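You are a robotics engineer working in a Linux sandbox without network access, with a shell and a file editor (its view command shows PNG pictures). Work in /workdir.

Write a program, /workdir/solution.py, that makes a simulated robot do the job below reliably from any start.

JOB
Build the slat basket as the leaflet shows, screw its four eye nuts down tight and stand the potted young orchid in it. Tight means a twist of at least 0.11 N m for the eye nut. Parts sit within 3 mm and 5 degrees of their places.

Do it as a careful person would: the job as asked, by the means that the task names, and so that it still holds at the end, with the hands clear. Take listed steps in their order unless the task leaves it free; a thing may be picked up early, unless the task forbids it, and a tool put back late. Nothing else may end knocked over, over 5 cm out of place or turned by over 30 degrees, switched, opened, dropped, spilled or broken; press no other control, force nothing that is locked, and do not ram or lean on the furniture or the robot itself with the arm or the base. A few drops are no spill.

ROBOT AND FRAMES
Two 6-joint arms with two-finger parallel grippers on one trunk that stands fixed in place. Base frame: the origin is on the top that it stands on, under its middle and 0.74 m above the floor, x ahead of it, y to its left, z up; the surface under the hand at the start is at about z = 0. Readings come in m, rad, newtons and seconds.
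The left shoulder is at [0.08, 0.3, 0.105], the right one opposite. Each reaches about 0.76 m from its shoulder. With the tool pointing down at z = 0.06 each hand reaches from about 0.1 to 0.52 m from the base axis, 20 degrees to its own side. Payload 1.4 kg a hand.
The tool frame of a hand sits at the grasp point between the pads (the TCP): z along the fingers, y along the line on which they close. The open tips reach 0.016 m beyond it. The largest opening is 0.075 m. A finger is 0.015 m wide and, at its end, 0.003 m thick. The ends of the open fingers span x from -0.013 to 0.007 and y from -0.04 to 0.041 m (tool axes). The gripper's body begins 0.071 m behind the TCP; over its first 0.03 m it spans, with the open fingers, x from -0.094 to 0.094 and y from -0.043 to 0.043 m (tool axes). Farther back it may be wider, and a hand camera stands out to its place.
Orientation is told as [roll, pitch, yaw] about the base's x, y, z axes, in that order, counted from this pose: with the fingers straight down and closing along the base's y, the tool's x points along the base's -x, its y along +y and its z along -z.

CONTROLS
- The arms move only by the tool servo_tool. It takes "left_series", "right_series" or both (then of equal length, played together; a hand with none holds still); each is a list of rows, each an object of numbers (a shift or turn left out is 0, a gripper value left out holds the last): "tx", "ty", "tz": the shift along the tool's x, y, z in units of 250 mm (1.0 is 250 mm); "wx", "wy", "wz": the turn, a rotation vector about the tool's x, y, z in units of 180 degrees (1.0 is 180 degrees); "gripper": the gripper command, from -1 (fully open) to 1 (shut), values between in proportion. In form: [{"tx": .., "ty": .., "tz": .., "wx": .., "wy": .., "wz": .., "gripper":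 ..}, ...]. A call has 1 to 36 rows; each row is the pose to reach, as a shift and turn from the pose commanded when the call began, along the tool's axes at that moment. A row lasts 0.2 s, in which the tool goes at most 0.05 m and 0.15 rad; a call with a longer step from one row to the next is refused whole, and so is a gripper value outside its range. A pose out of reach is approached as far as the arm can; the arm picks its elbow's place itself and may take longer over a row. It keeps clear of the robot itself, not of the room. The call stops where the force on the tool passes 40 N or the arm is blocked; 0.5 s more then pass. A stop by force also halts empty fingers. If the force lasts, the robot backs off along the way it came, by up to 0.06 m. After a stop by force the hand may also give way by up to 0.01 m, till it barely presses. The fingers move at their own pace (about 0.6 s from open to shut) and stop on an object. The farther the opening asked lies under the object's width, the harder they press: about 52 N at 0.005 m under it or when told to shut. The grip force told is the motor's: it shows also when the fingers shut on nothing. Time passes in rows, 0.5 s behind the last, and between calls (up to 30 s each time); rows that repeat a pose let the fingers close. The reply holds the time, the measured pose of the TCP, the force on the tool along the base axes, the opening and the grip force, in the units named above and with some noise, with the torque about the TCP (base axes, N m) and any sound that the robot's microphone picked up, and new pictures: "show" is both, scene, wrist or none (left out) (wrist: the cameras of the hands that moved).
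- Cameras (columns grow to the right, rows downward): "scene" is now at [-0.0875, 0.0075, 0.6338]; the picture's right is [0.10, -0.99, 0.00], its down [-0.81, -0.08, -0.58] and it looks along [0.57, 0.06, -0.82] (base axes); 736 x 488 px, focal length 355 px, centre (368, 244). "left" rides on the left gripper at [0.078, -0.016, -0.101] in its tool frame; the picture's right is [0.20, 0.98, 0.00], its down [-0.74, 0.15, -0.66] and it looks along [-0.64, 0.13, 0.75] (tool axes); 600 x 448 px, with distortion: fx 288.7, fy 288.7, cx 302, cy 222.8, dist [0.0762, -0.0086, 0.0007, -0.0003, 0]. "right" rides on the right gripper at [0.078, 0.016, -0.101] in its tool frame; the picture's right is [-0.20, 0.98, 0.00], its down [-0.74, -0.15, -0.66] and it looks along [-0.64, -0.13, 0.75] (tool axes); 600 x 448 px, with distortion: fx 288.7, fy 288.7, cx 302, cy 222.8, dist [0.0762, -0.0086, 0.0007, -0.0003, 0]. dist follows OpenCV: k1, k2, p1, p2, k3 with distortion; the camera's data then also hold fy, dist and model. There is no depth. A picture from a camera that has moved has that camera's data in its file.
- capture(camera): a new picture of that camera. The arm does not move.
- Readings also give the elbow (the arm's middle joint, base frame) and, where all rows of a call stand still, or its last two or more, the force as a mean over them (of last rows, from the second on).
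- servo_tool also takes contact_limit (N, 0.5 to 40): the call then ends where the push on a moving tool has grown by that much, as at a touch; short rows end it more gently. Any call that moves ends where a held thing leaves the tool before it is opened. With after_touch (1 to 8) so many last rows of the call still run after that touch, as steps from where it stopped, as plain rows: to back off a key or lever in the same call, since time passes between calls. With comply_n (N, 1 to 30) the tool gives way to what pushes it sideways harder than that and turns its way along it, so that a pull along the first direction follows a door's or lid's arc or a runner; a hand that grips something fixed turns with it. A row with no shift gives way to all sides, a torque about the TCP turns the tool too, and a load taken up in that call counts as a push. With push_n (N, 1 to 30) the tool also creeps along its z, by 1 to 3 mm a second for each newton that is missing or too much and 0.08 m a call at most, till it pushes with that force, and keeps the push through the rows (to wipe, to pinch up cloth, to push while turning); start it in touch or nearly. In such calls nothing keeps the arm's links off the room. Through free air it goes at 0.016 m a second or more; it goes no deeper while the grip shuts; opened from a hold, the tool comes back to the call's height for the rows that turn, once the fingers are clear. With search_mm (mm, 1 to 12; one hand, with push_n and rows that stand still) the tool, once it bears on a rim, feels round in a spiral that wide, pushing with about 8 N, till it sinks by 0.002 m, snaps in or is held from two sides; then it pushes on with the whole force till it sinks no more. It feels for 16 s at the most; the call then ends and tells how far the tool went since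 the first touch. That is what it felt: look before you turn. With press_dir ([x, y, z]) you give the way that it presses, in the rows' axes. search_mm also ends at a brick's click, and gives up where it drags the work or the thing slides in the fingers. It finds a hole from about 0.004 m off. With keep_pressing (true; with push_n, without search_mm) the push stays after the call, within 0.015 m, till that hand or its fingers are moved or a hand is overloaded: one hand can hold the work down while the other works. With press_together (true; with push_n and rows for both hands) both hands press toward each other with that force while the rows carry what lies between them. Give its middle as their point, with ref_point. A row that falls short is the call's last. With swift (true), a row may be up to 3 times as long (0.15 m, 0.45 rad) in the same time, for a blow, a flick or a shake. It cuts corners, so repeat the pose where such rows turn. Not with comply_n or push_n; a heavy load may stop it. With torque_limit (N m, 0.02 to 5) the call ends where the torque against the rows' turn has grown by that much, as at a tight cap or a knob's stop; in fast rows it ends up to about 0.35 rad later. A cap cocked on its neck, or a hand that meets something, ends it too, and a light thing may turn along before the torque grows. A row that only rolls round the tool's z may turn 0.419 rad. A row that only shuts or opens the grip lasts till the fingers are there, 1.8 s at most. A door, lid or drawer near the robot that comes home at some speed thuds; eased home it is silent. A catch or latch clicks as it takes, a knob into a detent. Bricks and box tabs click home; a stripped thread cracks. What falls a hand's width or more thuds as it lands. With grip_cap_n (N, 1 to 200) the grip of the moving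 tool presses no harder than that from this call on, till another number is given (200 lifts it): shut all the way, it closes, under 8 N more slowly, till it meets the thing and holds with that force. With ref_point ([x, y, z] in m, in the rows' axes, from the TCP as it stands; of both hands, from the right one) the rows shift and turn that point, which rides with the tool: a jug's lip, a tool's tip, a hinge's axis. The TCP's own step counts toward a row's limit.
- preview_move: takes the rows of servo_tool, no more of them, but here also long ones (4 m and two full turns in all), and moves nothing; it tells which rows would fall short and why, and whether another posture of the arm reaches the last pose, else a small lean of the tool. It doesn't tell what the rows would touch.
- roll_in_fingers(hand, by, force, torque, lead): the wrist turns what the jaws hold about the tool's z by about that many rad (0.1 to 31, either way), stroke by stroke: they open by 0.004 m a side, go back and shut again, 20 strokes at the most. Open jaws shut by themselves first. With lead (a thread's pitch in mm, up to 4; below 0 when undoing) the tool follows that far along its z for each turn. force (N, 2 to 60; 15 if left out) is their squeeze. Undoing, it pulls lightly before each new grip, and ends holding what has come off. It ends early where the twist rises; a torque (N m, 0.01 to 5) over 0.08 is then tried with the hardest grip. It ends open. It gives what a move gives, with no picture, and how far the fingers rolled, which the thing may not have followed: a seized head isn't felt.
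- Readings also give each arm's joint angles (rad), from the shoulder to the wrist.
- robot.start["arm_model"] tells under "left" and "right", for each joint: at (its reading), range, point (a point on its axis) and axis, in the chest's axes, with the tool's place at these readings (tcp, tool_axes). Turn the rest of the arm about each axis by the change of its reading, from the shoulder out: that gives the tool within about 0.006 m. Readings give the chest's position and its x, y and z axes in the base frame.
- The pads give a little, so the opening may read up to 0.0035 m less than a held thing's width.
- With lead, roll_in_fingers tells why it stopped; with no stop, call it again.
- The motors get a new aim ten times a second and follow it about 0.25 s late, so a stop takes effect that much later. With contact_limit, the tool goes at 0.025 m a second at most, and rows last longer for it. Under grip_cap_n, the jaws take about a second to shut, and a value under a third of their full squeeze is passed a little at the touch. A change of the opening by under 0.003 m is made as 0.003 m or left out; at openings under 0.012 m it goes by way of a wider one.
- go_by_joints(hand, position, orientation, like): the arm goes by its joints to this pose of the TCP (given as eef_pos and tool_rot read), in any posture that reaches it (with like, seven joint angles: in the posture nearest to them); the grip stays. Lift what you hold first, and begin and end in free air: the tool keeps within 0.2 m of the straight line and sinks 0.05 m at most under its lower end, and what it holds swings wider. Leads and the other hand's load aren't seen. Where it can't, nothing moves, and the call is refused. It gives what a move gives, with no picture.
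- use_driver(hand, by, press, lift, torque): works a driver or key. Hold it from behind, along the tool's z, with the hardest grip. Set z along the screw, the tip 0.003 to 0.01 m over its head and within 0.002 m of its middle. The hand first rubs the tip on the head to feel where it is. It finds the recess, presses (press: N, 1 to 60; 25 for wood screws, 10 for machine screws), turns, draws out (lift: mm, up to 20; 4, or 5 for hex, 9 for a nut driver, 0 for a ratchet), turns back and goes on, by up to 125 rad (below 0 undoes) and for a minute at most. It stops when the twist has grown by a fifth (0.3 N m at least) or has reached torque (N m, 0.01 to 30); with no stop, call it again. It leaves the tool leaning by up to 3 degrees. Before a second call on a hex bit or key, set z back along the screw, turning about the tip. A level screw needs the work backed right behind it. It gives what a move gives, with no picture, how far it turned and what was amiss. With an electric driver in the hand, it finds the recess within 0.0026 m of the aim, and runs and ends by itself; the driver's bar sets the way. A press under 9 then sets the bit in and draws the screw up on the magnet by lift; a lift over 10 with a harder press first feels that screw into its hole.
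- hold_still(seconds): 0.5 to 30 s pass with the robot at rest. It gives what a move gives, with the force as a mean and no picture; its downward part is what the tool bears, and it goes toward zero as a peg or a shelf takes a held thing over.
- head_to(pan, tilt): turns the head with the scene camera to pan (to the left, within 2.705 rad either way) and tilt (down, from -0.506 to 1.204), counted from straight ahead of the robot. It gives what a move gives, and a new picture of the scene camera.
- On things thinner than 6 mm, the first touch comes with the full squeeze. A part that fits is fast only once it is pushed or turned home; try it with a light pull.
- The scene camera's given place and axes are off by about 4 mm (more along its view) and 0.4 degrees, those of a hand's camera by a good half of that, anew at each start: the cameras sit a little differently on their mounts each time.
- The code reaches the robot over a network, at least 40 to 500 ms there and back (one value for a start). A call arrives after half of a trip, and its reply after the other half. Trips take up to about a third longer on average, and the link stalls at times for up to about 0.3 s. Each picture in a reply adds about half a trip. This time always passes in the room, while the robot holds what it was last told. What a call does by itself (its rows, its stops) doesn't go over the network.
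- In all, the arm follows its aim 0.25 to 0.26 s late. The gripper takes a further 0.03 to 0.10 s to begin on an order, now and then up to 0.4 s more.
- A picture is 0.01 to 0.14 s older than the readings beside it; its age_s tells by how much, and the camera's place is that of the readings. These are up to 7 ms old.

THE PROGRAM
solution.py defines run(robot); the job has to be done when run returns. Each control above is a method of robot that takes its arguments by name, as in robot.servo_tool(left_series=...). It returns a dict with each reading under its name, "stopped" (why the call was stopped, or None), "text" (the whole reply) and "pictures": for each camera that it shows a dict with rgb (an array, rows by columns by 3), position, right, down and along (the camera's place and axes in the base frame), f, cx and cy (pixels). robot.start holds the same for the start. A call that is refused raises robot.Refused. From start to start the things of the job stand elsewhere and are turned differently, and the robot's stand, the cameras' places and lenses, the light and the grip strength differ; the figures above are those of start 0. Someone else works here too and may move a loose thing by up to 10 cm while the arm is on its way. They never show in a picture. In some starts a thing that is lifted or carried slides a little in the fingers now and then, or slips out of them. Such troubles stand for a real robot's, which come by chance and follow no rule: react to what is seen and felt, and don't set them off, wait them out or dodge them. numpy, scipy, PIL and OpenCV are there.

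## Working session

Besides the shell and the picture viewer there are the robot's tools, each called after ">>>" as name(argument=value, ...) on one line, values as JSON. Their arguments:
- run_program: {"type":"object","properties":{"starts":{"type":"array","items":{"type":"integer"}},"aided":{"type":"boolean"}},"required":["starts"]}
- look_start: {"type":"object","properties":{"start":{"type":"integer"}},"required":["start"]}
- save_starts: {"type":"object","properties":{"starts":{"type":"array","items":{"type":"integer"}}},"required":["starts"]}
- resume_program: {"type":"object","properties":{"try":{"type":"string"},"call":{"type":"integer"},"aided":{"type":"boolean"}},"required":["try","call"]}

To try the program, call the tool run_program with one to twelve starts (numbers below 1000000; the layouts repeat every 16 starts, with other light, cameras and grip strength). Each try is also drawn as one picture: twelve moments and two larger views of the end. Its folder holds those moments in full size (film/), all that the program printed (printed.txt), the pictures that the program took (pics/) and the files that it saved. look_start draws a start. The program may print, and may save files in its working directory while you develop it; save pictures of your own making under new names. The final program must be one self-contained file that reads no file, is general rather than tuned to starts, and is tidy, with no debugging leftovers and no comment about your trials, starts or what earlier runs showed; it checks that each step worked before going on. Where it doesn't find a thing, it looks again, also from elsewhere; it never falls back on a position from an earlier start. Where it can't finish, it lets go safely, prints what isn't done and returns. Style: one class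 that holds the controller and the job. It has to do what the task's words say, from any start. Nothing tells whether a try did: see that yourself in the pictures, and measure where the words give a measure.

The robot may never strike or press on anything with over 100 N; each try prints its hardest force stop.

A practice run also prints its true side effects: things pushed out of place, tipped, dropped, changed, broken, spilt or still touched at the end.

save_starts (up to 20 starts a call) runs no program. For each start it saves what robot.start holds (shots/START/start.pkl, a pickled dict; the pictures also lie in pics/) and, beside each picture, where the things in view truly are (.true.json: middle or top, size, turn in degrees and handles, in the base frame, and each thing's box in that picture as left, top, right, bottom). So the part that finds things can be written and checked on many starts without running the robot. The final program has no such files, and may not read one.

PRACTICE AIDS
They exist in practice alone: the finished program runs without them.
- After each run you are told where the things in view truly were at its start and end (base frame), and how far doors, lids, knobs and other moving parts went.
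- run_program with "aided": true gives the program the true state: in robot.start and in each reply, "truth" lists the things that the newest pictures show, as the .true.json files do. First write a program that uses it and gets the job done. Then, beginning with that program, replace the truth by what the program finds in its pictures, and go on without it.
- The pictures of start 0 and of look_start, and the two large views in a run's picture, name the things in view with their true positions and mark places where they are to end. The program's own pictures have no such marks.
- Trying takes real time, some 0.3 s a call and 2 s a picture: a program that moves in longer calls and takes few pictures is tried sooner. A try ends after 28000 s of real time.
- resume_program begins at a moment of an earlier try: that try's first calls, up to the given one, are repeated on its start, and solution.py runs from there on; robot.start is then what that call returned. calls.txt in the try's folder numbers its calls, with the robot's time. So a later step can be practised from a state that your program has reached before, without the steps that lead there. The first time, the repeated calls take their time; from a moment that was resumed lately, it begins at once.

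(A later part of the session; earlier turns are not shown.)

```bash
cd /workdir && ls && wc -l src/* && cat src/_head.py src/a_geometry.py src/a_kit.py
```

```text
dev
old_src
pics
runs
shots
solution.py
src
start0
tmp
   57 src/_head.py
  237 src/a_geometry.py
  148 src/a_kit.py
  306 src/b_vision.py
  188 src/m_arm.py
  164 src/n_world.py
  164 src/o_plan.py
  275 src/p_job.py
 1539 total
"""Build the slat basket, screw its eye nuts down and stand the orchid in it."""
import itertools
from types import SimpleNamespace

import cv2
import numpy as np
from numpy.linalg import inv, norm
from scipy.optimize import least_squares
from scipy.spatial.transform import Rotation

# The kit, in metres.
LENGTH, WIDTH, LAYER = 0.134, 0.016, 0.015
SPAN, ROD_TOP, FLOOR_TOP, STACK_TOP = 0.104, 0.097, 0.03, 0.09
RODS = np.array([(-1, -1), (-1, 1), (1, 1), (1, -1)]) * SPAN / 2
COLLAR, COLLAR_HEIGHT, THREAD = 0.0173, 0.0083, 0.0008
EYE_HEIGHT, EYE_RADIUS, EYE_WIRE = 0.0226, 0.01055, 0.00245
POT_FOOT, POT_RIM, POT_HEIGHT, ORCHID_HEIGHT = 0.022, 0.0268, 0.0703, 0.12
NOTHING, PALE, DARK, BRASS, GREEN, ANY = range(6)

EYE = np.eye(3)
UP = EYE[2]
DOWN = np.diag([-1.0, 1.0, -1.0])  # the tool pointing down and closing along y
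BALL = np.array(list(itertools.product((-0.7, 0.7), repeat=3)) + [*EYE, *-EYE])
SKIN = 0.0002  # shapes hide what lies this far inside their surface
EDGE_NOISE = 0.6  # pixels

# Maps of the table top, seen from above.
CELL = 0.004
GRID = np.stack(np.meshgrid(np.arange(-0.3, 0.9, CELL), np.arange(-0.9, 0.9, CELL), [0.0], indexing='ij'), -1)[:, :, 0]
MARGINS = {0.003: 30, 0.01: 4, 0.024: 1}  # the cost of coming this close to something

# The hands, in the tool's frame: what they hide from their camera, and what they may bump with.
HANDS = ('left', 'right')
WIDEST, TIP = 0.075, 0.0165
FINGER = np.array([(0.006, 0, TIP), (0.006, 0.003, TIP), (-0.003, 0, TIP), (-0.003, 0.003, TIP),
                   (0.007, 0.006, -0.012), (-0.03, 0, -0.014), (0.007, 0.025, -0.05), (0.007, 0.025, -0.075),
                   (0.007, 0, -0.075), (-0.07, 0, -0.055), (-0.07, 0.025, -0.06), (-0.07, 0, -0.075)])
RAIL = np.array(list(itertools.product((-0.08, 0.007), (-0.05, 0.05), (-0.062, -0.1))))
FINGER_EDGES = np.vstack([np.linspace((-0.008, 0.002, TIP), (-0.096, 0.012, -0.0527), 7),
                          np.linspace((0.008, 0.002, TIP), (0.008, 0.02, -0.0527), 4)])
PALM = np.array([*itertools.product((-0.096, -0.045, 0.01), (-0.05, 0, 0.05), (-0.066,)),
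                 *itertools.product((0.07, 0.1015), (-0.03, 0, 0.03), (-0.1085,)),
                 (0.04, 0, -0.1), (0.115, 0, -0.135), (-0.096, 0, -0.11), (-0.096, 0, -0.18), (0.01, 0, -0.18)])
PARKED = np.array([0, -0.5, 1.25, 0.9, 0, 0])

# How far an arm may be from its readings: joint zeros, sag, camera mount (standard deviations),
# and the play of its joints from one pose to the next.
ERROR_SIZES = np.r_[[0.02] * 3, [0.04] * 3, [0.03] * 4, [0.004] * 3, [0.0016] * 3]
PLAY = np.array([0.0025, 0.001, 0.001, 0.002, 0.002, 0.002])

DETOUR = 6  # the cost of setting a part down on the way to grip it anew
STIFFNESS = 5000  # N for each m that the aim lies beyond what the tool touches
TIGHT = 0.2  # N m as read, well above what the nuts need


class Setback(Exception):
    """A step went wrong; the program looks round anew and tries again."""
# ---------------------------------------------------------------- poses

def turn(vector):
    """Rotation matrix (or a stack of them) of a rotation vector."""
    return Rotation.from_rotvec(vector).as_matrix()


def rotvec(matrix):
    return Rotation.from_matrix(matrix).as_rotvec()


def about(axis, angle):
    """Rotation about the x, y or z axis (0, 1, 2); the angle may be an array."""
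    angle = np.asarray(angle, float)
    i, j = (axis + 1) % 3, (axis + 2) % 3
    matrix = np.zeros(angle.shape + (3, 3))
    matrix[..., axis, axis] = 1
    matrix[..., i, i] = matrix[..., j, j] = np.cos(angle)
    matrix[..., j, i] = np.sin(angle)
    matrix[..., i, j] = -np.sin(angle)
    return matrix


def frame(rotation=EYE, origin=(0, 0, 0)):
    """4 x 4 pose (or a stack of them)."""
    rotation, origin = np.asarray(rotation, float), np.asarray(origin, float)
    pose = np.zeros(np.broadcast_shapes(rotation.shape[:-2], origin.shape[:-1]) + (4, 4))
    pose[..., :3, :3], pose[..., :3, 3], pose[..., 3, 3] = rotation, origin, 1
    return pose


def flat(x, y, yaw=0.0, z=0.0):
    """Level pose; the arguments may be arrays."""
    return frame(about(2, yaw), np.stack(np.broadcast_arrays(x, y, z), axis=-1))


def grounded(pose):
    """The level pose on the table under this one."""
    return flat(*pose[:2, 3], yaw_of(pose))


def yaw_of(pose):
    return np.arctan2(pose[1, 0], pose[0, 0])


def wrap(angle, period=2 * np.pi):
    return (angle + period / 2) % period - period / 2


def unit(vectors):
    return vectors / np.maximum(norm(vectors, axis=-1, keepdims=True), 1e-12)


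def place(pose, points):
    """Points given in a frame, in the frame's parent."""
    return np.asarray(points) @ np.swapaxes(pose[..., :3, :3], -1, -2) + (
        pose[..., None, :3, 3] if pose.ndim > 2 else pose[:3, 3])


def nudge(pose, step):
    """The pose turned about its own origin by step[:3] and shifted by step[3:] (base axes)."""
    step = np.asarray(step, float)
    return frame(turn(step[..., :3]) @ pose[:3, :3], pose[:3, 3] + step[..., 3:])


def offset(pose, target):
    """The step that nudges the pose onto the target."""
    return np.r_[rotvec(target[:3, :3] @ pose[:3, :3].T), target[:3, 3] - pose[:3, 3]]


def raised(pose, height):
    return flat(0, 0, 0, height) @ pose


def apart(first, second):
    """Distance along the table between two poses."""
    return norm(first[..., :2, 3] - second[..., :2, 3], axis=-1)


def spread(tilt, yaw, side, height):
    """Covariance of a step, from its standard deviations."""
    return np.diag(np.square([tilt, tilt, yaw, side, side, height]))


# ---------------------------------------------------------------- arms

def arm_geometry(start, hand):
    """Link vectors and joint ranges of an arm, with the same signs for both arms."""
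    model = start['arm_model'][hand]
    used = [0, 1, 3, 4, 5, 6]
    axes = np.array(model['axis'])[used]
    sign = np.sign([axes[0, 2], 1, 1, 1, axes[4, 0], axes[5, 2]])
    zero = np.array([0, 0, 0, 0, np.pi / 2, 0])
    at = (np.array(model['at'])[used] - zero) * sign
    limits = np.sort((np.array(model['range'])[used] - zero[:, None]) * sign[:, None], axis=1)
    chest = np.array(start['chest position'])
    points = np.array(model['point'])[used] + chest
    wrist = points[5] + axes[5] * np.dot(points[4] - points[5], axes[5])
    base = points[0] * [1, 1, 0]
    chain = (np.array([points[1], points[2], points[3], wrist]) - base) @ about(2, at[0])
    pitch = np.cumsum(at[1:4])
    links = [chain[0]] + [(chain[i + 1] - chain[i]) @ about(1, pitch[i]) for i in range(3)]
    tool = np.array(model['tool_axes']) @ (np.array(model['tcp']) + chest - wrist)
    return SimpleNamespace(base=base, links=np.array(links) * [1, 0, 1], tool=tool, ranges=limits, limits=limits)


def forward(arm, angles):
    """Tool pose and the places of shoulder, elbow, forearm's end and wrist."""
    angles = np.asarray(angles, float)
    swing = about(2, angles[..., 0])
    pitch = np.cumsum(angles[..., 1:4], axis=-1)
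    points = [arm.base + swing @ arm.links[0]]
    for i in range(3):
        points.append(points[-1] + swing @ about(1, pitch[..., i]) @ arm.links[i + 1])
    rotation = (swing @ about(1, pitch[..., 2] - np.pi) @ about(0, angles[..., 4])
                @ about(2, angles[..., 5]) @ DOWN)
    return frame(rotation, points[-1] + rotation @ arm.tool), np.stack(points, axis=-2)


def inverse(arm, pose):
    """Joint angles (elbow up) and their least distance from a limit; below 0 out of reach."""
    rotation = pose[..., :3, :3]
    wrist = pose[..., :3, 3] - rotation @ arm.tool - arm.base
    swing = np.arctan2(wrist[..., 1], wrist[..., 0])
    rest = about(2, -swing) @ rotation @ DOWN
    lean = -np.arcsin(np.clip(rest[..., 1, 2], -1, 1))
    roll = np.arctan2(rest[..., 1, 0], rest[..., 1, 1])
    pitch = np.arctan2(rest[..., 0, 2], rest[..., 2, 2]) + np.pi
    shoulder, upper, fore, last = arm.links[:, 0] + 1j * arm.links[:, 2]
    span = np.hypot(wrist[..., 0], wrist[..., 1]) + 1j * wrist[..., 2] - shoulder - last * np.exp(-1j * pitch)
    cosine = (abs(span) ** 2 - abs(upper) ** 2 - abs(fore) ** 2) / (2 * abs(upper) * abs(fore))
    bend = np.arccos(np.clip(cosine, -1, 1))
    elbow = wrap(bend + np.angle(fore / upper) - np.pi / 2) + np.pi / 2
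    lift = -np.angle(span / (upper + fore * np.exp(-1j * elbow)))
    angles = np.stack([swing, lift, elbow, wrap(pitch - lift - elbow), lean, roll], axis=-1)
    margin = np.minimum(angles - arm.limits[:, 0], arm.limits[:, 1] - angles).min(axis=-1)
    return angles, np.where(abs(cosine) < 0.95, margin, -1.0)


def true_angles(arm, angles, errors):
    """Where the joints are when the motors read these angles: zero errors and sag under weight."""
    tool, points = forward(arm, angles)
    hand = tool[..., :3, 3] - tool[..., :3, :3] @ arm.tool * 0.7
    outward = about(2, angles[..., 0])[..., :, 0]
    levers = np.einsum('...ij,...j->...i', hand[..., None, :] - points[..., :3, :], outward)
    true = angles + errors[:6]
    true[..., 1:4] += errors[6:9] * (levers - [0.3, 0.25, 0.0])
    true[..., 4] -= errors[9] * np.sin(angles[..., 4])
    return true


def camera_pose(arm, angles, errors):
    mount = nudge(arm.mount, errors[10:16])
    return forward(arm, true_angles(arm, angles, errors))[0] @ mount


# ---------------------------------------------------------------- shapes

def solid(boxes=(), drums=(), hoops=(), circles=()):
    """A shape of boxes (middle, half size, colour), upright drums (x, y, bottom, top, radius, colour)
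    and hoops in the x-z plane (height, radius, wire radius, colour). Level circles (x, y, z, radius,
    facing up or down, with a wall or painted) mark its round edges."""
    shape = SimpleNamespace(boxes=[(np.array(c, float), np.array(h, float), k) for c, h, k in boxes],
                            drums=list(drums), beads=[], pieces=[])
    edges, wires = [np.zeros((0, 12))], [np.zeros((0, 7))]
    for middle, half, _ in shape.boxes:
        steps = [np.linspace(-size, size, 2 + int(size / 0.015)) for size in half]
        shape.pieces.append(middle + list(itertools.product(*steps)))
        for a in range(3):
            b, c = (a + 1) % 3, (a + 2) % 3
            along = np.linspace(-1, 1, max(3, round(half[a] / 0.003))) * (half[a] - 0.003)
            for first, second in itertools.product((EYE[b], -EYE[b]), (EYE[c], -EYE[c])):
                points = middle + (first + second) * half + along[:, None] * EYE[a]
                edges.append(np.c_[points, np.tile(np.r_[EYE[a], first, second], (len(along), 1))])
    for x, y, z, radius, face, wall in circles:
        ring = about(2, np.linspace(0, 2 * np.pi, 12 + int(radius / 0.0006), endpoint=False))
        edges.append(np.c_[[x, y, z] + radius * ring[:, :, 0], ring[:, :, 1],
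                           np.tile(face * UP, (len(ring), 1)), ring[:, :, 0] * wall])
    octagon = about(2, np.arange(8) * np.pi / 4)[:, :, 0]
    for x, y, low, high, radius, colour in drums:
        shape.pieces.append(np.vstack([[x, y, z] + radius * octagon for z in (low, high)]))
        if colour != ANY:
            heights = np.linspace(low + 0.001, high - 0.001, max(4, round((high - low) / 0.003)))
            wires.append([[x, y, z, 0, 0, 1, radius] for z in heights])
    for height, radius, wire, colour in hoops:
        ring = about(1, np.linspace(0, 2 * np.pi, 40, endpoint=False))
        centres = height * UP + radius * ring[:, :, 0]
        wires.append(np.c_[centres, ring[:, :, 2], np.full(len(ring), wire)])
        shape.beads.append((centres, wire, colour))
        shape.pieces.append(np.vstack([(centres + wire * (ring[:, :, 0] + side * EYE[1]))[::5] for side in (-1, 1)]))
    shape.edges, shape.wires = np.vstack(edges), np.vstack(wires)
    return shape


def cast(shape, eye, points):
    """For the rays from the eye through the points: how far each gets (1 at its point), and the
    colour that it meets."""
    rays = points - eye
    rays = np.where(abs(rays) < 1e-9, 1e-9, rays)
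    reach, colours = np.full(len(rays), np.inf), np.full(len(rays), NOTHING)

    def meet(enter, leave, colour):
        nearer = (enter < leave) & (enter > 0) & (enter < reach)
        reach[nearer], colours[nearer] = enter[nearer], colour

    for middle, half, colour in shape.boxes:
        ends = np.array([middle - half + SKIN - eye, middle + half - SKIN - eye])[:, None] / rays
        meet(ends.min(0).max(1), ends.max(0).min(1), colour)
    for x, y, low, high, radius, colour in shape.drums:
        to_axis, square = np.array([x, y]) - eye[:2], (rays[:, :2] ** 2).sum(1)
        nearest = rays[:, :2] @ to_axis / square
        half = np.sqrt(np.maximum(nearest ** 2 - (to_axis @ to_axis - (radius - SKIN) ** 2) / square, 0))
        ends = np.array([[low + SKIN - eye[2]], [high - SKIN - eye[2]]]) / rays[:, 2]
        meet(np.maximum(nearest - half, ends.min(0)), np.minimum(nearest + half, ends.max(0)), colour)
    for centres, radius, colour in shape.beads:
        square = (rays ** 2).sum(1)[:, None]
        nearest = rays @ (centres - eye).T / square
        half = nearest ** 2 - (((centres - eye) ** 2).sum(1) - (radius - SKIN) ** 2) / square
        meet(np.where(half > 0, nearest - np.sqrt(abs(half)), np.inf).min(1), np.inf, colour)
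    return reach, colours


def outline(shape, eye):
    """Points and tangents of the edges and contours that can be seen from the eye."""
    points, tangents, first, second = np.split(shape.edges, 4, axis=1)
    sight = unit(eye - points)
    facing = np.array([(sight * first).sum(1), (sight * second).sum(1)])
    least = np.where(second.any(1), facing.min(0), facing[0] - 0.15)
    keep = (facing.max(0) > 0) & ((least > 0.15) | (least < 0) & second.any(1))
    centres, along, radius = shape.wires[:, :3], shape.wires[:, 3:6], shape.wires[:, 6:]
    across = np.cross(along, eye - centres)
    aside = radius / np.maximum(norm(across, axis=1, keepdims=True), radius)
    side, toward = unit(across) * np.sqrt(1 - aside ** 2), np.cross(unit(across), along) * aside
    points = np.vstack([points[keep], centres + radius * (toward + side), centres + radius * (toward - side)])
    tangents = np.vstack([tangents[keep], along, along])
    seen = cast(shape, eye, points)[0] > 0.998
    return points[seen], tangents[seen]
# ---------------------------------------------------------------- the kit

def slat_shape(colour):
    holes = [(side * SPAN / 2, 0, face * LAYER / 2, 0.003, face, 0) for side in (-1, 1) for face in (-1, 1)]
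    return solid([((0, 0, 0), (LENGTH / 2, WIDTH / 2, LAYER / 2), colour)], circles=holes)


def layer_colour(layer):
    return PALE if layer % 2 else DARK


def layer_kind(layer):
    return 'pale slat' if layer % 2 else 'dark slat'


def seat_pose(layer, side):
    """Where a slat belongs, in the floor's frame; layer 0 lies on the floor's boards."""
    z = FLOOR_TOP + (layer + 0.5) * LAYER
    return flat(0, side * SPAN / 2, 0, z) if layer % 2 else flat(side * SPAN / 2, 0, np.pi / 2, z)


def basket_shape(seats=(), nuts=()):
    """The floor with its rods, with slats in the given seats and nuts on the given rods."""
    half = np.array([LENGTH, WIDTH, LAYER]) / 2
    boxes = [((0, i * SPAN / 4, FLOOR_TOP - LAYER / 2), half, PALE) for i in range(-2, 3)]
    for layer, side in [(-2, -1), (-2, 1), *seats]:
        boxes.append((seat_pose(layer, side)[:3, 3], half if layer % 2 else half[[1, 0, 2]], layer_colour(layer)))
    drums = [(x, y, FLOOR_TOP, ROD_TOP - 0.002, 0.0024, BRASS) for x, y in RODS]
    eye, top = EYE_RADIUS + EYE_WIRE, STACK_TOP + COLLAR_HEIGHT
    for x, y in RODS[list(nuts)]:
        drums += [(x, y, STACK_TOP, top, COLLAR / 2, BRASS), (x, y, top, STACK_TOP + EYE_HEIGHT + eye, eye, ANY)]
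    return solid(boxes, drums)


def ways_in(kind, seats, nuts):
    """The ways in which the next part of a kind can go into a basket that has these seats and rods
    filled: for each the place it fills, and poses (in the floor's frame) that it has to pass."""
    if kind == 'orchid':
        return [(None, flat(0, 0, yaw, [FLOOR_TOP, 0.135])) for yaw in np.arange(0, 2 * np.pi, np.pi / 12)]
    if kind == 'nut':
        return [(rod, flat(*RODS[rod], yaw - np.linspace(0, np.pi + 0.4, 5), [ROD_TOP + 0.008] + 4 * [ROD_TOP]))
                for rod in range(4) if rod not in nuts for yaw in np.arange(0, 2 * np.pi, np.pi / 12)]
    empty = [seat for seat in itertools.product(range(4), (-1, 1)) if seat not in seats and layer_kind(seat[0]) == kind]
    return [(seat, flat(0, 0, 0, [0, ROD_TOP + 0.017 - seat_pose(*seat)[2, 3]]) @ seat_pose(*seat) @ flat(0, 0, flip))
            for seat in empty if seat[0] == empty[0][0] for flip in (0, np.pi)]


def nut_shape():
    return solid(drums=[(0, 0, 0, COLLAR_HEIGHT, COLLAR / 2, BRASS)], hoops=[(EYE_HEIGHT, EYE_RADIUS, EYE_WIRE, BRASS)],
                 circles=[(0, 0, 0, COLLAR / 2, -1, 1), (0, 0, COLLAR_HEIGHT, COLLAR / 2, 1, 1), (0, 0, 0, 0.0037, -1, 0)])


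def pot_shape():
    """A tapered pot, in slices, with a plant of no particular look on top."""
    wall = [(0, 0, z, z + 0.01, POT_FOOT + 0.06 * (z + 0.005), DARK) for z in np.arange(6) * 0.01]
    top = [(0, 0, 0.06, POT_HEIGHT, POT_RIM - 0.0003, ANY), (0, 0, POT_HEIGHT, ORCHID_HEIGHT, 0.018, ANY)]
    return solid(drums=wall + top, circles=[(0, 0, 0, POT_FOOT + 0.0003, -1, 1), (0, 0, POT_HEIGHT, POT_RIM - 0.003, 1, 0)])


def grips(at, yaws, tilts, leans=(0,), pad=lambda tilt: (0, 0, TIP), corner=0.0):
    """Tool poses that put a point of the pads at a point of a thing, each with how awkward it is.
    A tilt (degrees) is about the closing line and lowers the camera; a lean is about the tool's x.
    With a corner, they keep the fingers' lowest corner at that point's height."""
    poses, costs = [], []
    for yaw, tilt, lean in itertools.product(np.radians(yaws), np.radians(tilts), np.radians(leans)):
        rotation = about(2, yaw) @ about(1, -tilt) @ about(0, lean) @ DOWN
        lift = corner * (abs(np.sin(tilt)) + 2.5 * abs(np.sin(lean)))
        poses.append(frame(rotation, at + lift * UP - rotation @ pad(tilt)))
        costs.append(0.3 * abs(tilt) + 3 * abs(lean))
    return np.array(poses), np.array(costs)


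def gripped(form, held):
    """How a thing sits in the tool's frame once the fingers have shut on it: midway between them,
    and square to them if it has flat faces."""
    rotation = held[:3, :3]
    if form.square:
        face = rotation[:, abs(rotation[1]).argmax()]
        rotation = turn(np.cross(face * np.sign(face[1]), EYE[1])) @ rotation
    return frame(rotation, place(held, form.middle) * [1, 0, 1] - rotation @ form.middle)


def make_form(kind, shape, rest, grip_sets, **traits):
    """A way in which a part rests on the table. Its foot is the level frame under it; rest and
    grips are given in that frame. Only the first set of grips is fit for the part's next step."""
    poses, costs = (np.concatenate([grip_set[k] for grip_set in grip_sets]) for k in (0, 1))
    traits = {'becomes': None, 'square': True, 'touch': False, 'middle': (0, 0, 0), 'squeeze': 200, **traits}
    form = SimpleNamespace(kind=kind, shape=shape, rest=rest, grips=inv(rest) @ poses, costs=costs,
                           fit=np.arange(len(poses)) < len(grip_sets[0][0]), **traits)
    form.holds = np.array([gripped(form, inv(grip)) for grip in form.grips])
    return form


def slat_forms(kind, colour):
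    """A slat with its holes upright, and one on its side, which is let go tipped past its corner."""
    def across(tilts, leans):
        return grips((0, 0, 0.0025), (0, 180), tilts, leans, corner=0.008)

    traits = dict(colour=colour, opening=0.036, width=WIDTH, hovers=(0.035,), period=np.pi,
                  play=(0.002, 0.03, 0.01, 0.003, 0.001, 0.002), patch=(LENGTH / 2, WIDTH / 2), level=0.01)
    awkward = across((-25, 30, 42), (0, -8, 8, -15, 15))
    level = make_form(kind, slat_shape(colour), flat(0, 0, 0, LAYER / 2),
                      [across((0, 10, 20), (0, -8, 8, -15, 15)), awkward], **traits)
    tipped = frame(about(0, np.radians([35, 145])), (0, 0, 0.0115))
    on_side = make_form(kind, level.shape, frame(about(0, np.pi / 2), (0, 0, WIDTH / 2)),
                        [across((0, 10, 20), (0, -8, 8)), awkward], release=tipped, becomes=level, **traits)
    return [level, on_side]


def nut_forms():
    """A standing nut is gripped by the faces of its eye. A lying one is gripped by the edges of its
    eye with the hand tilted, so that it can be set down nearly upright and left to settle."""
    def by_edges(yaws, tilts, leans=(0,)):
        return grips((0, -0.0042, 0.005), yaws, tilts, leans, lambda tilt: (0.005 * np.clip(tilt / 0.6, -1, 1), 0, 0.0135))

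    def by_faces(tilts):
        return grips(EYE_HEIGHT * UP, (0, 180), tilts, pad=lambda tilt: (0, 0, 0.007))

    traits = dict(colour=BRASS, middle=EYE_HEIGHT * UP, patch=(0.009, 0.009))
    standing = make_form('nut', nut_shape(), np.eye(4), [by_faces((0,)), by_faces((-20, 20, 35))], opening=0.03,
                         width=2 * EYE_WIRE, hovers=(0.035,), period=np.pi, level=0.015,
                         play=(0.004, 0.02, 0.006, 0.0015, 0.0008, 0.0015), **traits)
    rest = frame(about(0, np.radians(103)), (0, 0, 0.006)) @ flat(0, 0, 0, -0.0183)
    tilted = [np.concatenate(both) for both in zip(by_edges((90,), (47,)), by_edges((-90,), (-33,)))]
    nearly = np.radians(17)
    lying = make_form('nut', standing.shape, rest, [tilted, by_edges((90, -90), (-20, 0, 15, 30), (0, -8, 8))],
                      opening=0.045, width=2 * (EYE_RADIUS + EYE_WIRE), hovers=(0.03,), period=2 * np.pi, level=0.007,
                      play=(0.02, 0.02, 0.02, 0.0015, 0.001, 0.0015), square=False, touch=True, becomes=standing,
                      release=frame(about(0, [nearly]), (0, 0, COLLAR / 2 * np.sin(nearly))), **traits)
    return [standing, lying]


def pot_forms():
    def by_rim(tilts):
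        return grips((0, 0, 0.066), range(0, 360, 15), tilts, pad=lambda tilt: (-0.003, 0, 0.003))

    return [make_form('orchid', pot_shape(), np.eye(4), [by_rim((18, 28)), by_rim((-15, 0, 40))], colour=DARK,
                      opening=WIDEST, width=2 * POT_RIM, hovers=(0.08, 0.03), period=0, square=False, level=0.03,
                      middle=(0, 0, 0.066), play=(0.015, 0.03, 0.001, 0.003, 0.001, 0.002),
                      patch=(0.016, 0.016), squeeze=30)]


FORMS = {'orchid': pot_forms(), 'dark slat': slat_forms('dark slat', DARK),
         'pale slat': slat_forms('pale slat', PALE), 'nut': nut_forms()}
COUNTS = {'orchid': 1, 'dark slat': 4, 'pale slat': 4, 'nut': 4}
FLOOR = make_form('floor', basket_shape(), np.eye(4), [grips((0, 0, 0.019), (0, 180), (0, 10, 20, 30), (0, -6, 6), corner=0.008)],
                  colour=PALE, opening=0.022, width=WIDTH, hovers=(0.09, 0.022), period=np.pi, level=FLOOR_TOP,
                  middle=(0, 0, 0.0225), play=(0.01, 0.03, 0.005, 0.003, 0.001, 0.002), patch=(LENGTH / 2, LENGTH / 2))
```

```bash
cd /workdir && cat src/m_arm.py
```

```text
class BasketBuilder:
    """Controls both arms and does the job."""

    def __init__(self, robot):
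        self.robot = robot
        self.reply = robot.start
        self.arms = {hand: self.describe_arm(hand) for hand in HANDS}
        self.basket = SimpleNamespace(form=FLOOR, shape=FLOOR.shape, pose=None, seats=[], nuts=[])
        self.parts, self.unused = [], dict(COUNTS)
        self.fixtures, self.scene_error, self.site, self.sited = None, None, None, False

    # ------------------------------------------------------------ readings and calibration

    def describe_arm(self, hand):
        arm = arm_geometry(self.robot.start, hand)
        arm.aim = self.read_pose(hand)
        arm.mount = inv(arm.aim) @ picture_pose(self.robot.start['pictures'][hand])
        arm.errors, arm.doubt = np.zeros(len(ERROR_SIZES)), np.diag(ERROR_SIZES ** 2)
        arm.sightings, arm.stands, arm.calibrated = [], [], False
        arm.load, arm.parked, arm.rests = None, False, 1
        return arm

    def call(self, control, **arguments):
        self.reply = {**self.reply, 'pictures': {}, **getattr(self.robot, control)(**arguments)}
        return self.reply

    def read_pose(self, hand):
        rotation = Rotation.from_euler('xyz', self.reply[hand + '_tool_rot']).as_matrix() @ DOWN
        return frame(rotation, self.reply[hand + '_eef_pos'])

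    def angles(self, hand):
        arm = self.arms[hand]
        return true_angles(arm, inverse(arm, self.read_pose(hand))[0], arm.errors)

    def tool(self, hand):
        """Where the tool is, as far as the calibration tells."""
        return forward(self.arms[hand], self.angles(hand))[0]

    def opening(self, hand):
        return self.reply[hand + '_grip_width']

    def motor_angles(self, hand, angles):
        """What the motors have to read for the joints to be at these angles."""
        arm = self.arms[hand]
        read = np.array(angles, float)
        for _ in range(3):
            read = read + angles - true_angles(arm, read, arm.errors)
        return read

    def look(self, hand):
        """The hand camera's view, from the last reply if that holds one."""
        if hand not in self.reply.get('pictures', {}):
            self.call('capture', camera=hand)
        arm, picture = self.arms[hand], self.reply['pictures'][hand]
        read = inverse(arm, picture_pose(picture) @ inv(arm.mount))[0]
        view = make_view(picture, camera_pose(arm, read, arm.errors))
        view.hand, view.read = hand, read
        view.tool = forward(arm, true_angles(arm, read, arm.errors))[0]
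        for side in (-1, 1):
            finger = (FINGER + [0, self.opening(hand) / 2 + 0.001, 0]) * [1, side, 1]
            cover(view, place(view.tool, finger), 3)
        cover(view, place(view.tool, RAIL), 5)
        return view

    def seen_doubt(self, view, pose, doubt):
        """Covariance of where a thing of known pose appears, owing to the arm's play and to this
        doubt about its errors."""
        arm = self.arms[view.hand]
        relative = inv(view.pose) @ pose
        slopes = np.array([offset(pose, camera_pose(arm, view.read, arm.errors + 1e-4 * one) @ relative)
                           for one in np.eye(len(ERROR_SIZES))]).T / 1e-4
        play = slopes[:, :6] * PLAY
        return slopes @ doubt @ slopes.T + play @ play.T + spread(0.001, 0.001, 0.0002, 0.0002)

    def learn_errors(self, view, fit):
        """Take in a sighting of the basket; solve anew for the arm's errors and for where the basket
        stood in each round of sightings."""
        arm, count = self.arms[view.hand], len(ERROR_SIZES)
        noise = self.seen_doubt(view, fit.pose, 0 * arm.doubt) + inv(fit.information + inv(spread(0.1, 0.1, 0.1, 0.1)))
        arm.sightings.append((view.read, inv(view.pose) @ fit.pose, np.linalg.cholesky(inv(noise)).T, len(arm.stands) - 1))
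        read, seen, weight, which = (np.array(column) for column in zip(*arm.sightings))
        guesses = np.r_[0 * ERROR_SIZES, np.ravel(arm.stands)]
        sizes = np.r_[ERROR_SIZES, [0.008, 0.008, 0.02] * len(arm.stands)]

        def misfit(scaled):
            values = guesses + sizes * scaled
            poses = camera_pose(arm, read, values[:count]) @ seen
            due = values[count:].reshape(-1, 3)[which]
            steps = np.c_[rotvec(poses[:, :3, :3] @ about(2, -due[:, 2])), poses[:, :3, 3] - due * [1, 1, 0]]
            steps = np.einsum('nij,nj->ni', weight, steps)
            return np.r_[(steps / (1 + (steps ** 2).sum(1, keepdims=True) / 30) ** 0.25).ravel(), scaled]

        result = least_squares(misfit, np.r_[arm.errors / ERROR_SIZES, np.zeros(len(sizes) - count)], max_nfev=25)
        values = guesses + sizes * result.x
        arm.errors, arm.limits = values[:count], arm.ranges + values[:6, None]
        arm.doubt = (inv(result.jac.T @ result.jac) * np.outer(sizes, sizes))[:count, :count]
        self.basket.pose = flat(*values[-3:])

    # ------------------------------------------------------------ moving

    def servo(self, hand, poses, opening=None, after=0, look=False, free=False, **options):
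        """Play these poses (as the motors read them), one a row, and change the opening after so many.
        In free air the place where the tool comes to rest tells its aim. True if nothing stopped it."""
        arm = self.arms[hand]
        for begin in range(0, len(poses), 36):
            part, rows = poses[begin:begin + 36], []
            for number, step in enumerate(inv(arm.aim) @ np.array(part), begin):
                values = np.r_[step[:3, 3] / 0.25, rotvec(step[:3, :3]) / np.pi].round(7)
                rows.append(dict(zip(('tx', 'ty', 'tz', 'wx', 'wy', 'wz'), values.tolist())))
                if opening is not None and number >= after:
                    rows[-1]['gripper'] = float(np.clip(1 - 2 * opening / WIDEST, -1, 1))
            show = 'wrist' if look and begin + 36 >= len(poses) else 'none'
            reply = self.call('servo_tool', **{hand + '_series': rows}, show=show, **options)
            if reply['stopped'] or 'out of reach' in reply['text']:
                arm.aim, arm.rests = self.read_pose(hand), 0
                return False
            arm.aim = part[-1]
        if free:
            arm.rests += 1
            arm.aim = nudge(arm.aim, offset(arm.aim, self.read_pose(hand)) / min(arm.rests, 12))
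        return True

    def set_opening(self, hand, opening, **options):
        self.servo(hand, [self.arms[hand].aim] * 3, opening, **options)

    def rows_along(self, hand, angles, pace, start):
        """Rows from a pose (as read) through these joint angles, spaced by the pace (1 is the fastest)."""
        arm = self.arms[hand]
        read = np.vstack([inverse(arm, start)[0], self.motor_angles(hand, angles)])
        fine = np.vstack([np.linspace(a, b, 20, endpoint=False) for a, b in zip(read, read[1:])] + [read[-1:]])
        poses = forward(arm, fine)[0]
        turns = norm(rotvec(poses[1:, :3, :3] @ np.swapaxes(poses[:-1, :3, :3], 1, 2)), axis=1)
        effort = np.maximum(norm(np.diff(poses[:, :3, 3], axis=0), axis=1) / 0.045, turns / 0.135)
        effort = np.r_[0, np.cumsum(effort / np.repeat(np.broadcast_to(pace, len(angles)), 20) + 1e-9)]
        marks = np.linspace(0, effort[-1], int(effort[-1]) + 2)[1:]
        return list(forward(arm, np.array([np.interp(marks, effort, joint) for joint in fine.T]).T)[0])

    def line(self, hand, goal):
        """Joint angles along the straight way to a pose."""
        start = self.tool(hand)
        step = offset(start, goal)
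        count = 1 + int(max(norm(step[:3]) / 0.1, norm(step[3:]) / 0.01))
        angles, margins = inverse(self.arms[hand], nudge(start, np.arange(1, count + 1)[:, None] / count * step))
        if margins.min() < -0.03:
            raise Setback('a pose is out of reach')
        return angles

    def move(self, hand, goal, pace=0.4, **options):
        """Go straight to a pose in free air and come to rest there."""
        rows = self.rows_along(hand, self.line(hand, goal), pace, self.arms[hand].aim)
        self.arrive(hand, rows + rows[-1:], **options)

    def arrive(self, hand, rows, **options):
        arrived = self.servo(hand, rows, free=True, **options)
        self.check_load(hand)
        if not arrived:
            raise Setback('the arm was stopped on its way')

    def glide(self, hand, goal, pace, **options):
        """Go straight to a pose, keeping the tool's present lag behind its aim. True if nothing stopped it."""
        start = self.read_pose(hand)
        lag = offset(start, self.arms[hand].aim)
        rows = self.rows_along(hand, self.line(hand, goal), pace, start)
        return self.servo(hand, [nudge(row, lag) for row in rows], **options)

    def settle(self, hand, goal, within, tries):
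        """Take out what is left of the way to a pose."""
        for _ in range(tries):
            miss = offset(self.tool(hand), goal)
            if norm(miss[3:5]) < within and abs(miss[5]) < 2 * within and norm(miss[:3]) < 0.01:
                return
            self.glide(hand, goal, 0.3)

    def lower(self, hand, goal, beyond, pace, limit, **options):
        """Go down to a pose and a little beyond it, till something is touched. How far above the pose that is."""
        gap = np.inf
        for _ in range(4):
            untouched = self.glide(hand, raised(goal, -beyond), pace, contact_limit=limit, **options)
            before, gap = gap, self.tool(hand)[2, 3] - goal[2, 3]
            if untouched or gap < 0.0015 or before - gap < 0.001:
                break
        return gap

    def check_load(self, hand):
        load = self.arms[hand].load
        if load and not -0.004 < self.opening(hand) - load.form.width < 0.004:
            self.arms[hand].load = None
            raise Setback(f'the {load.form.kind} is not in the fingers')
```

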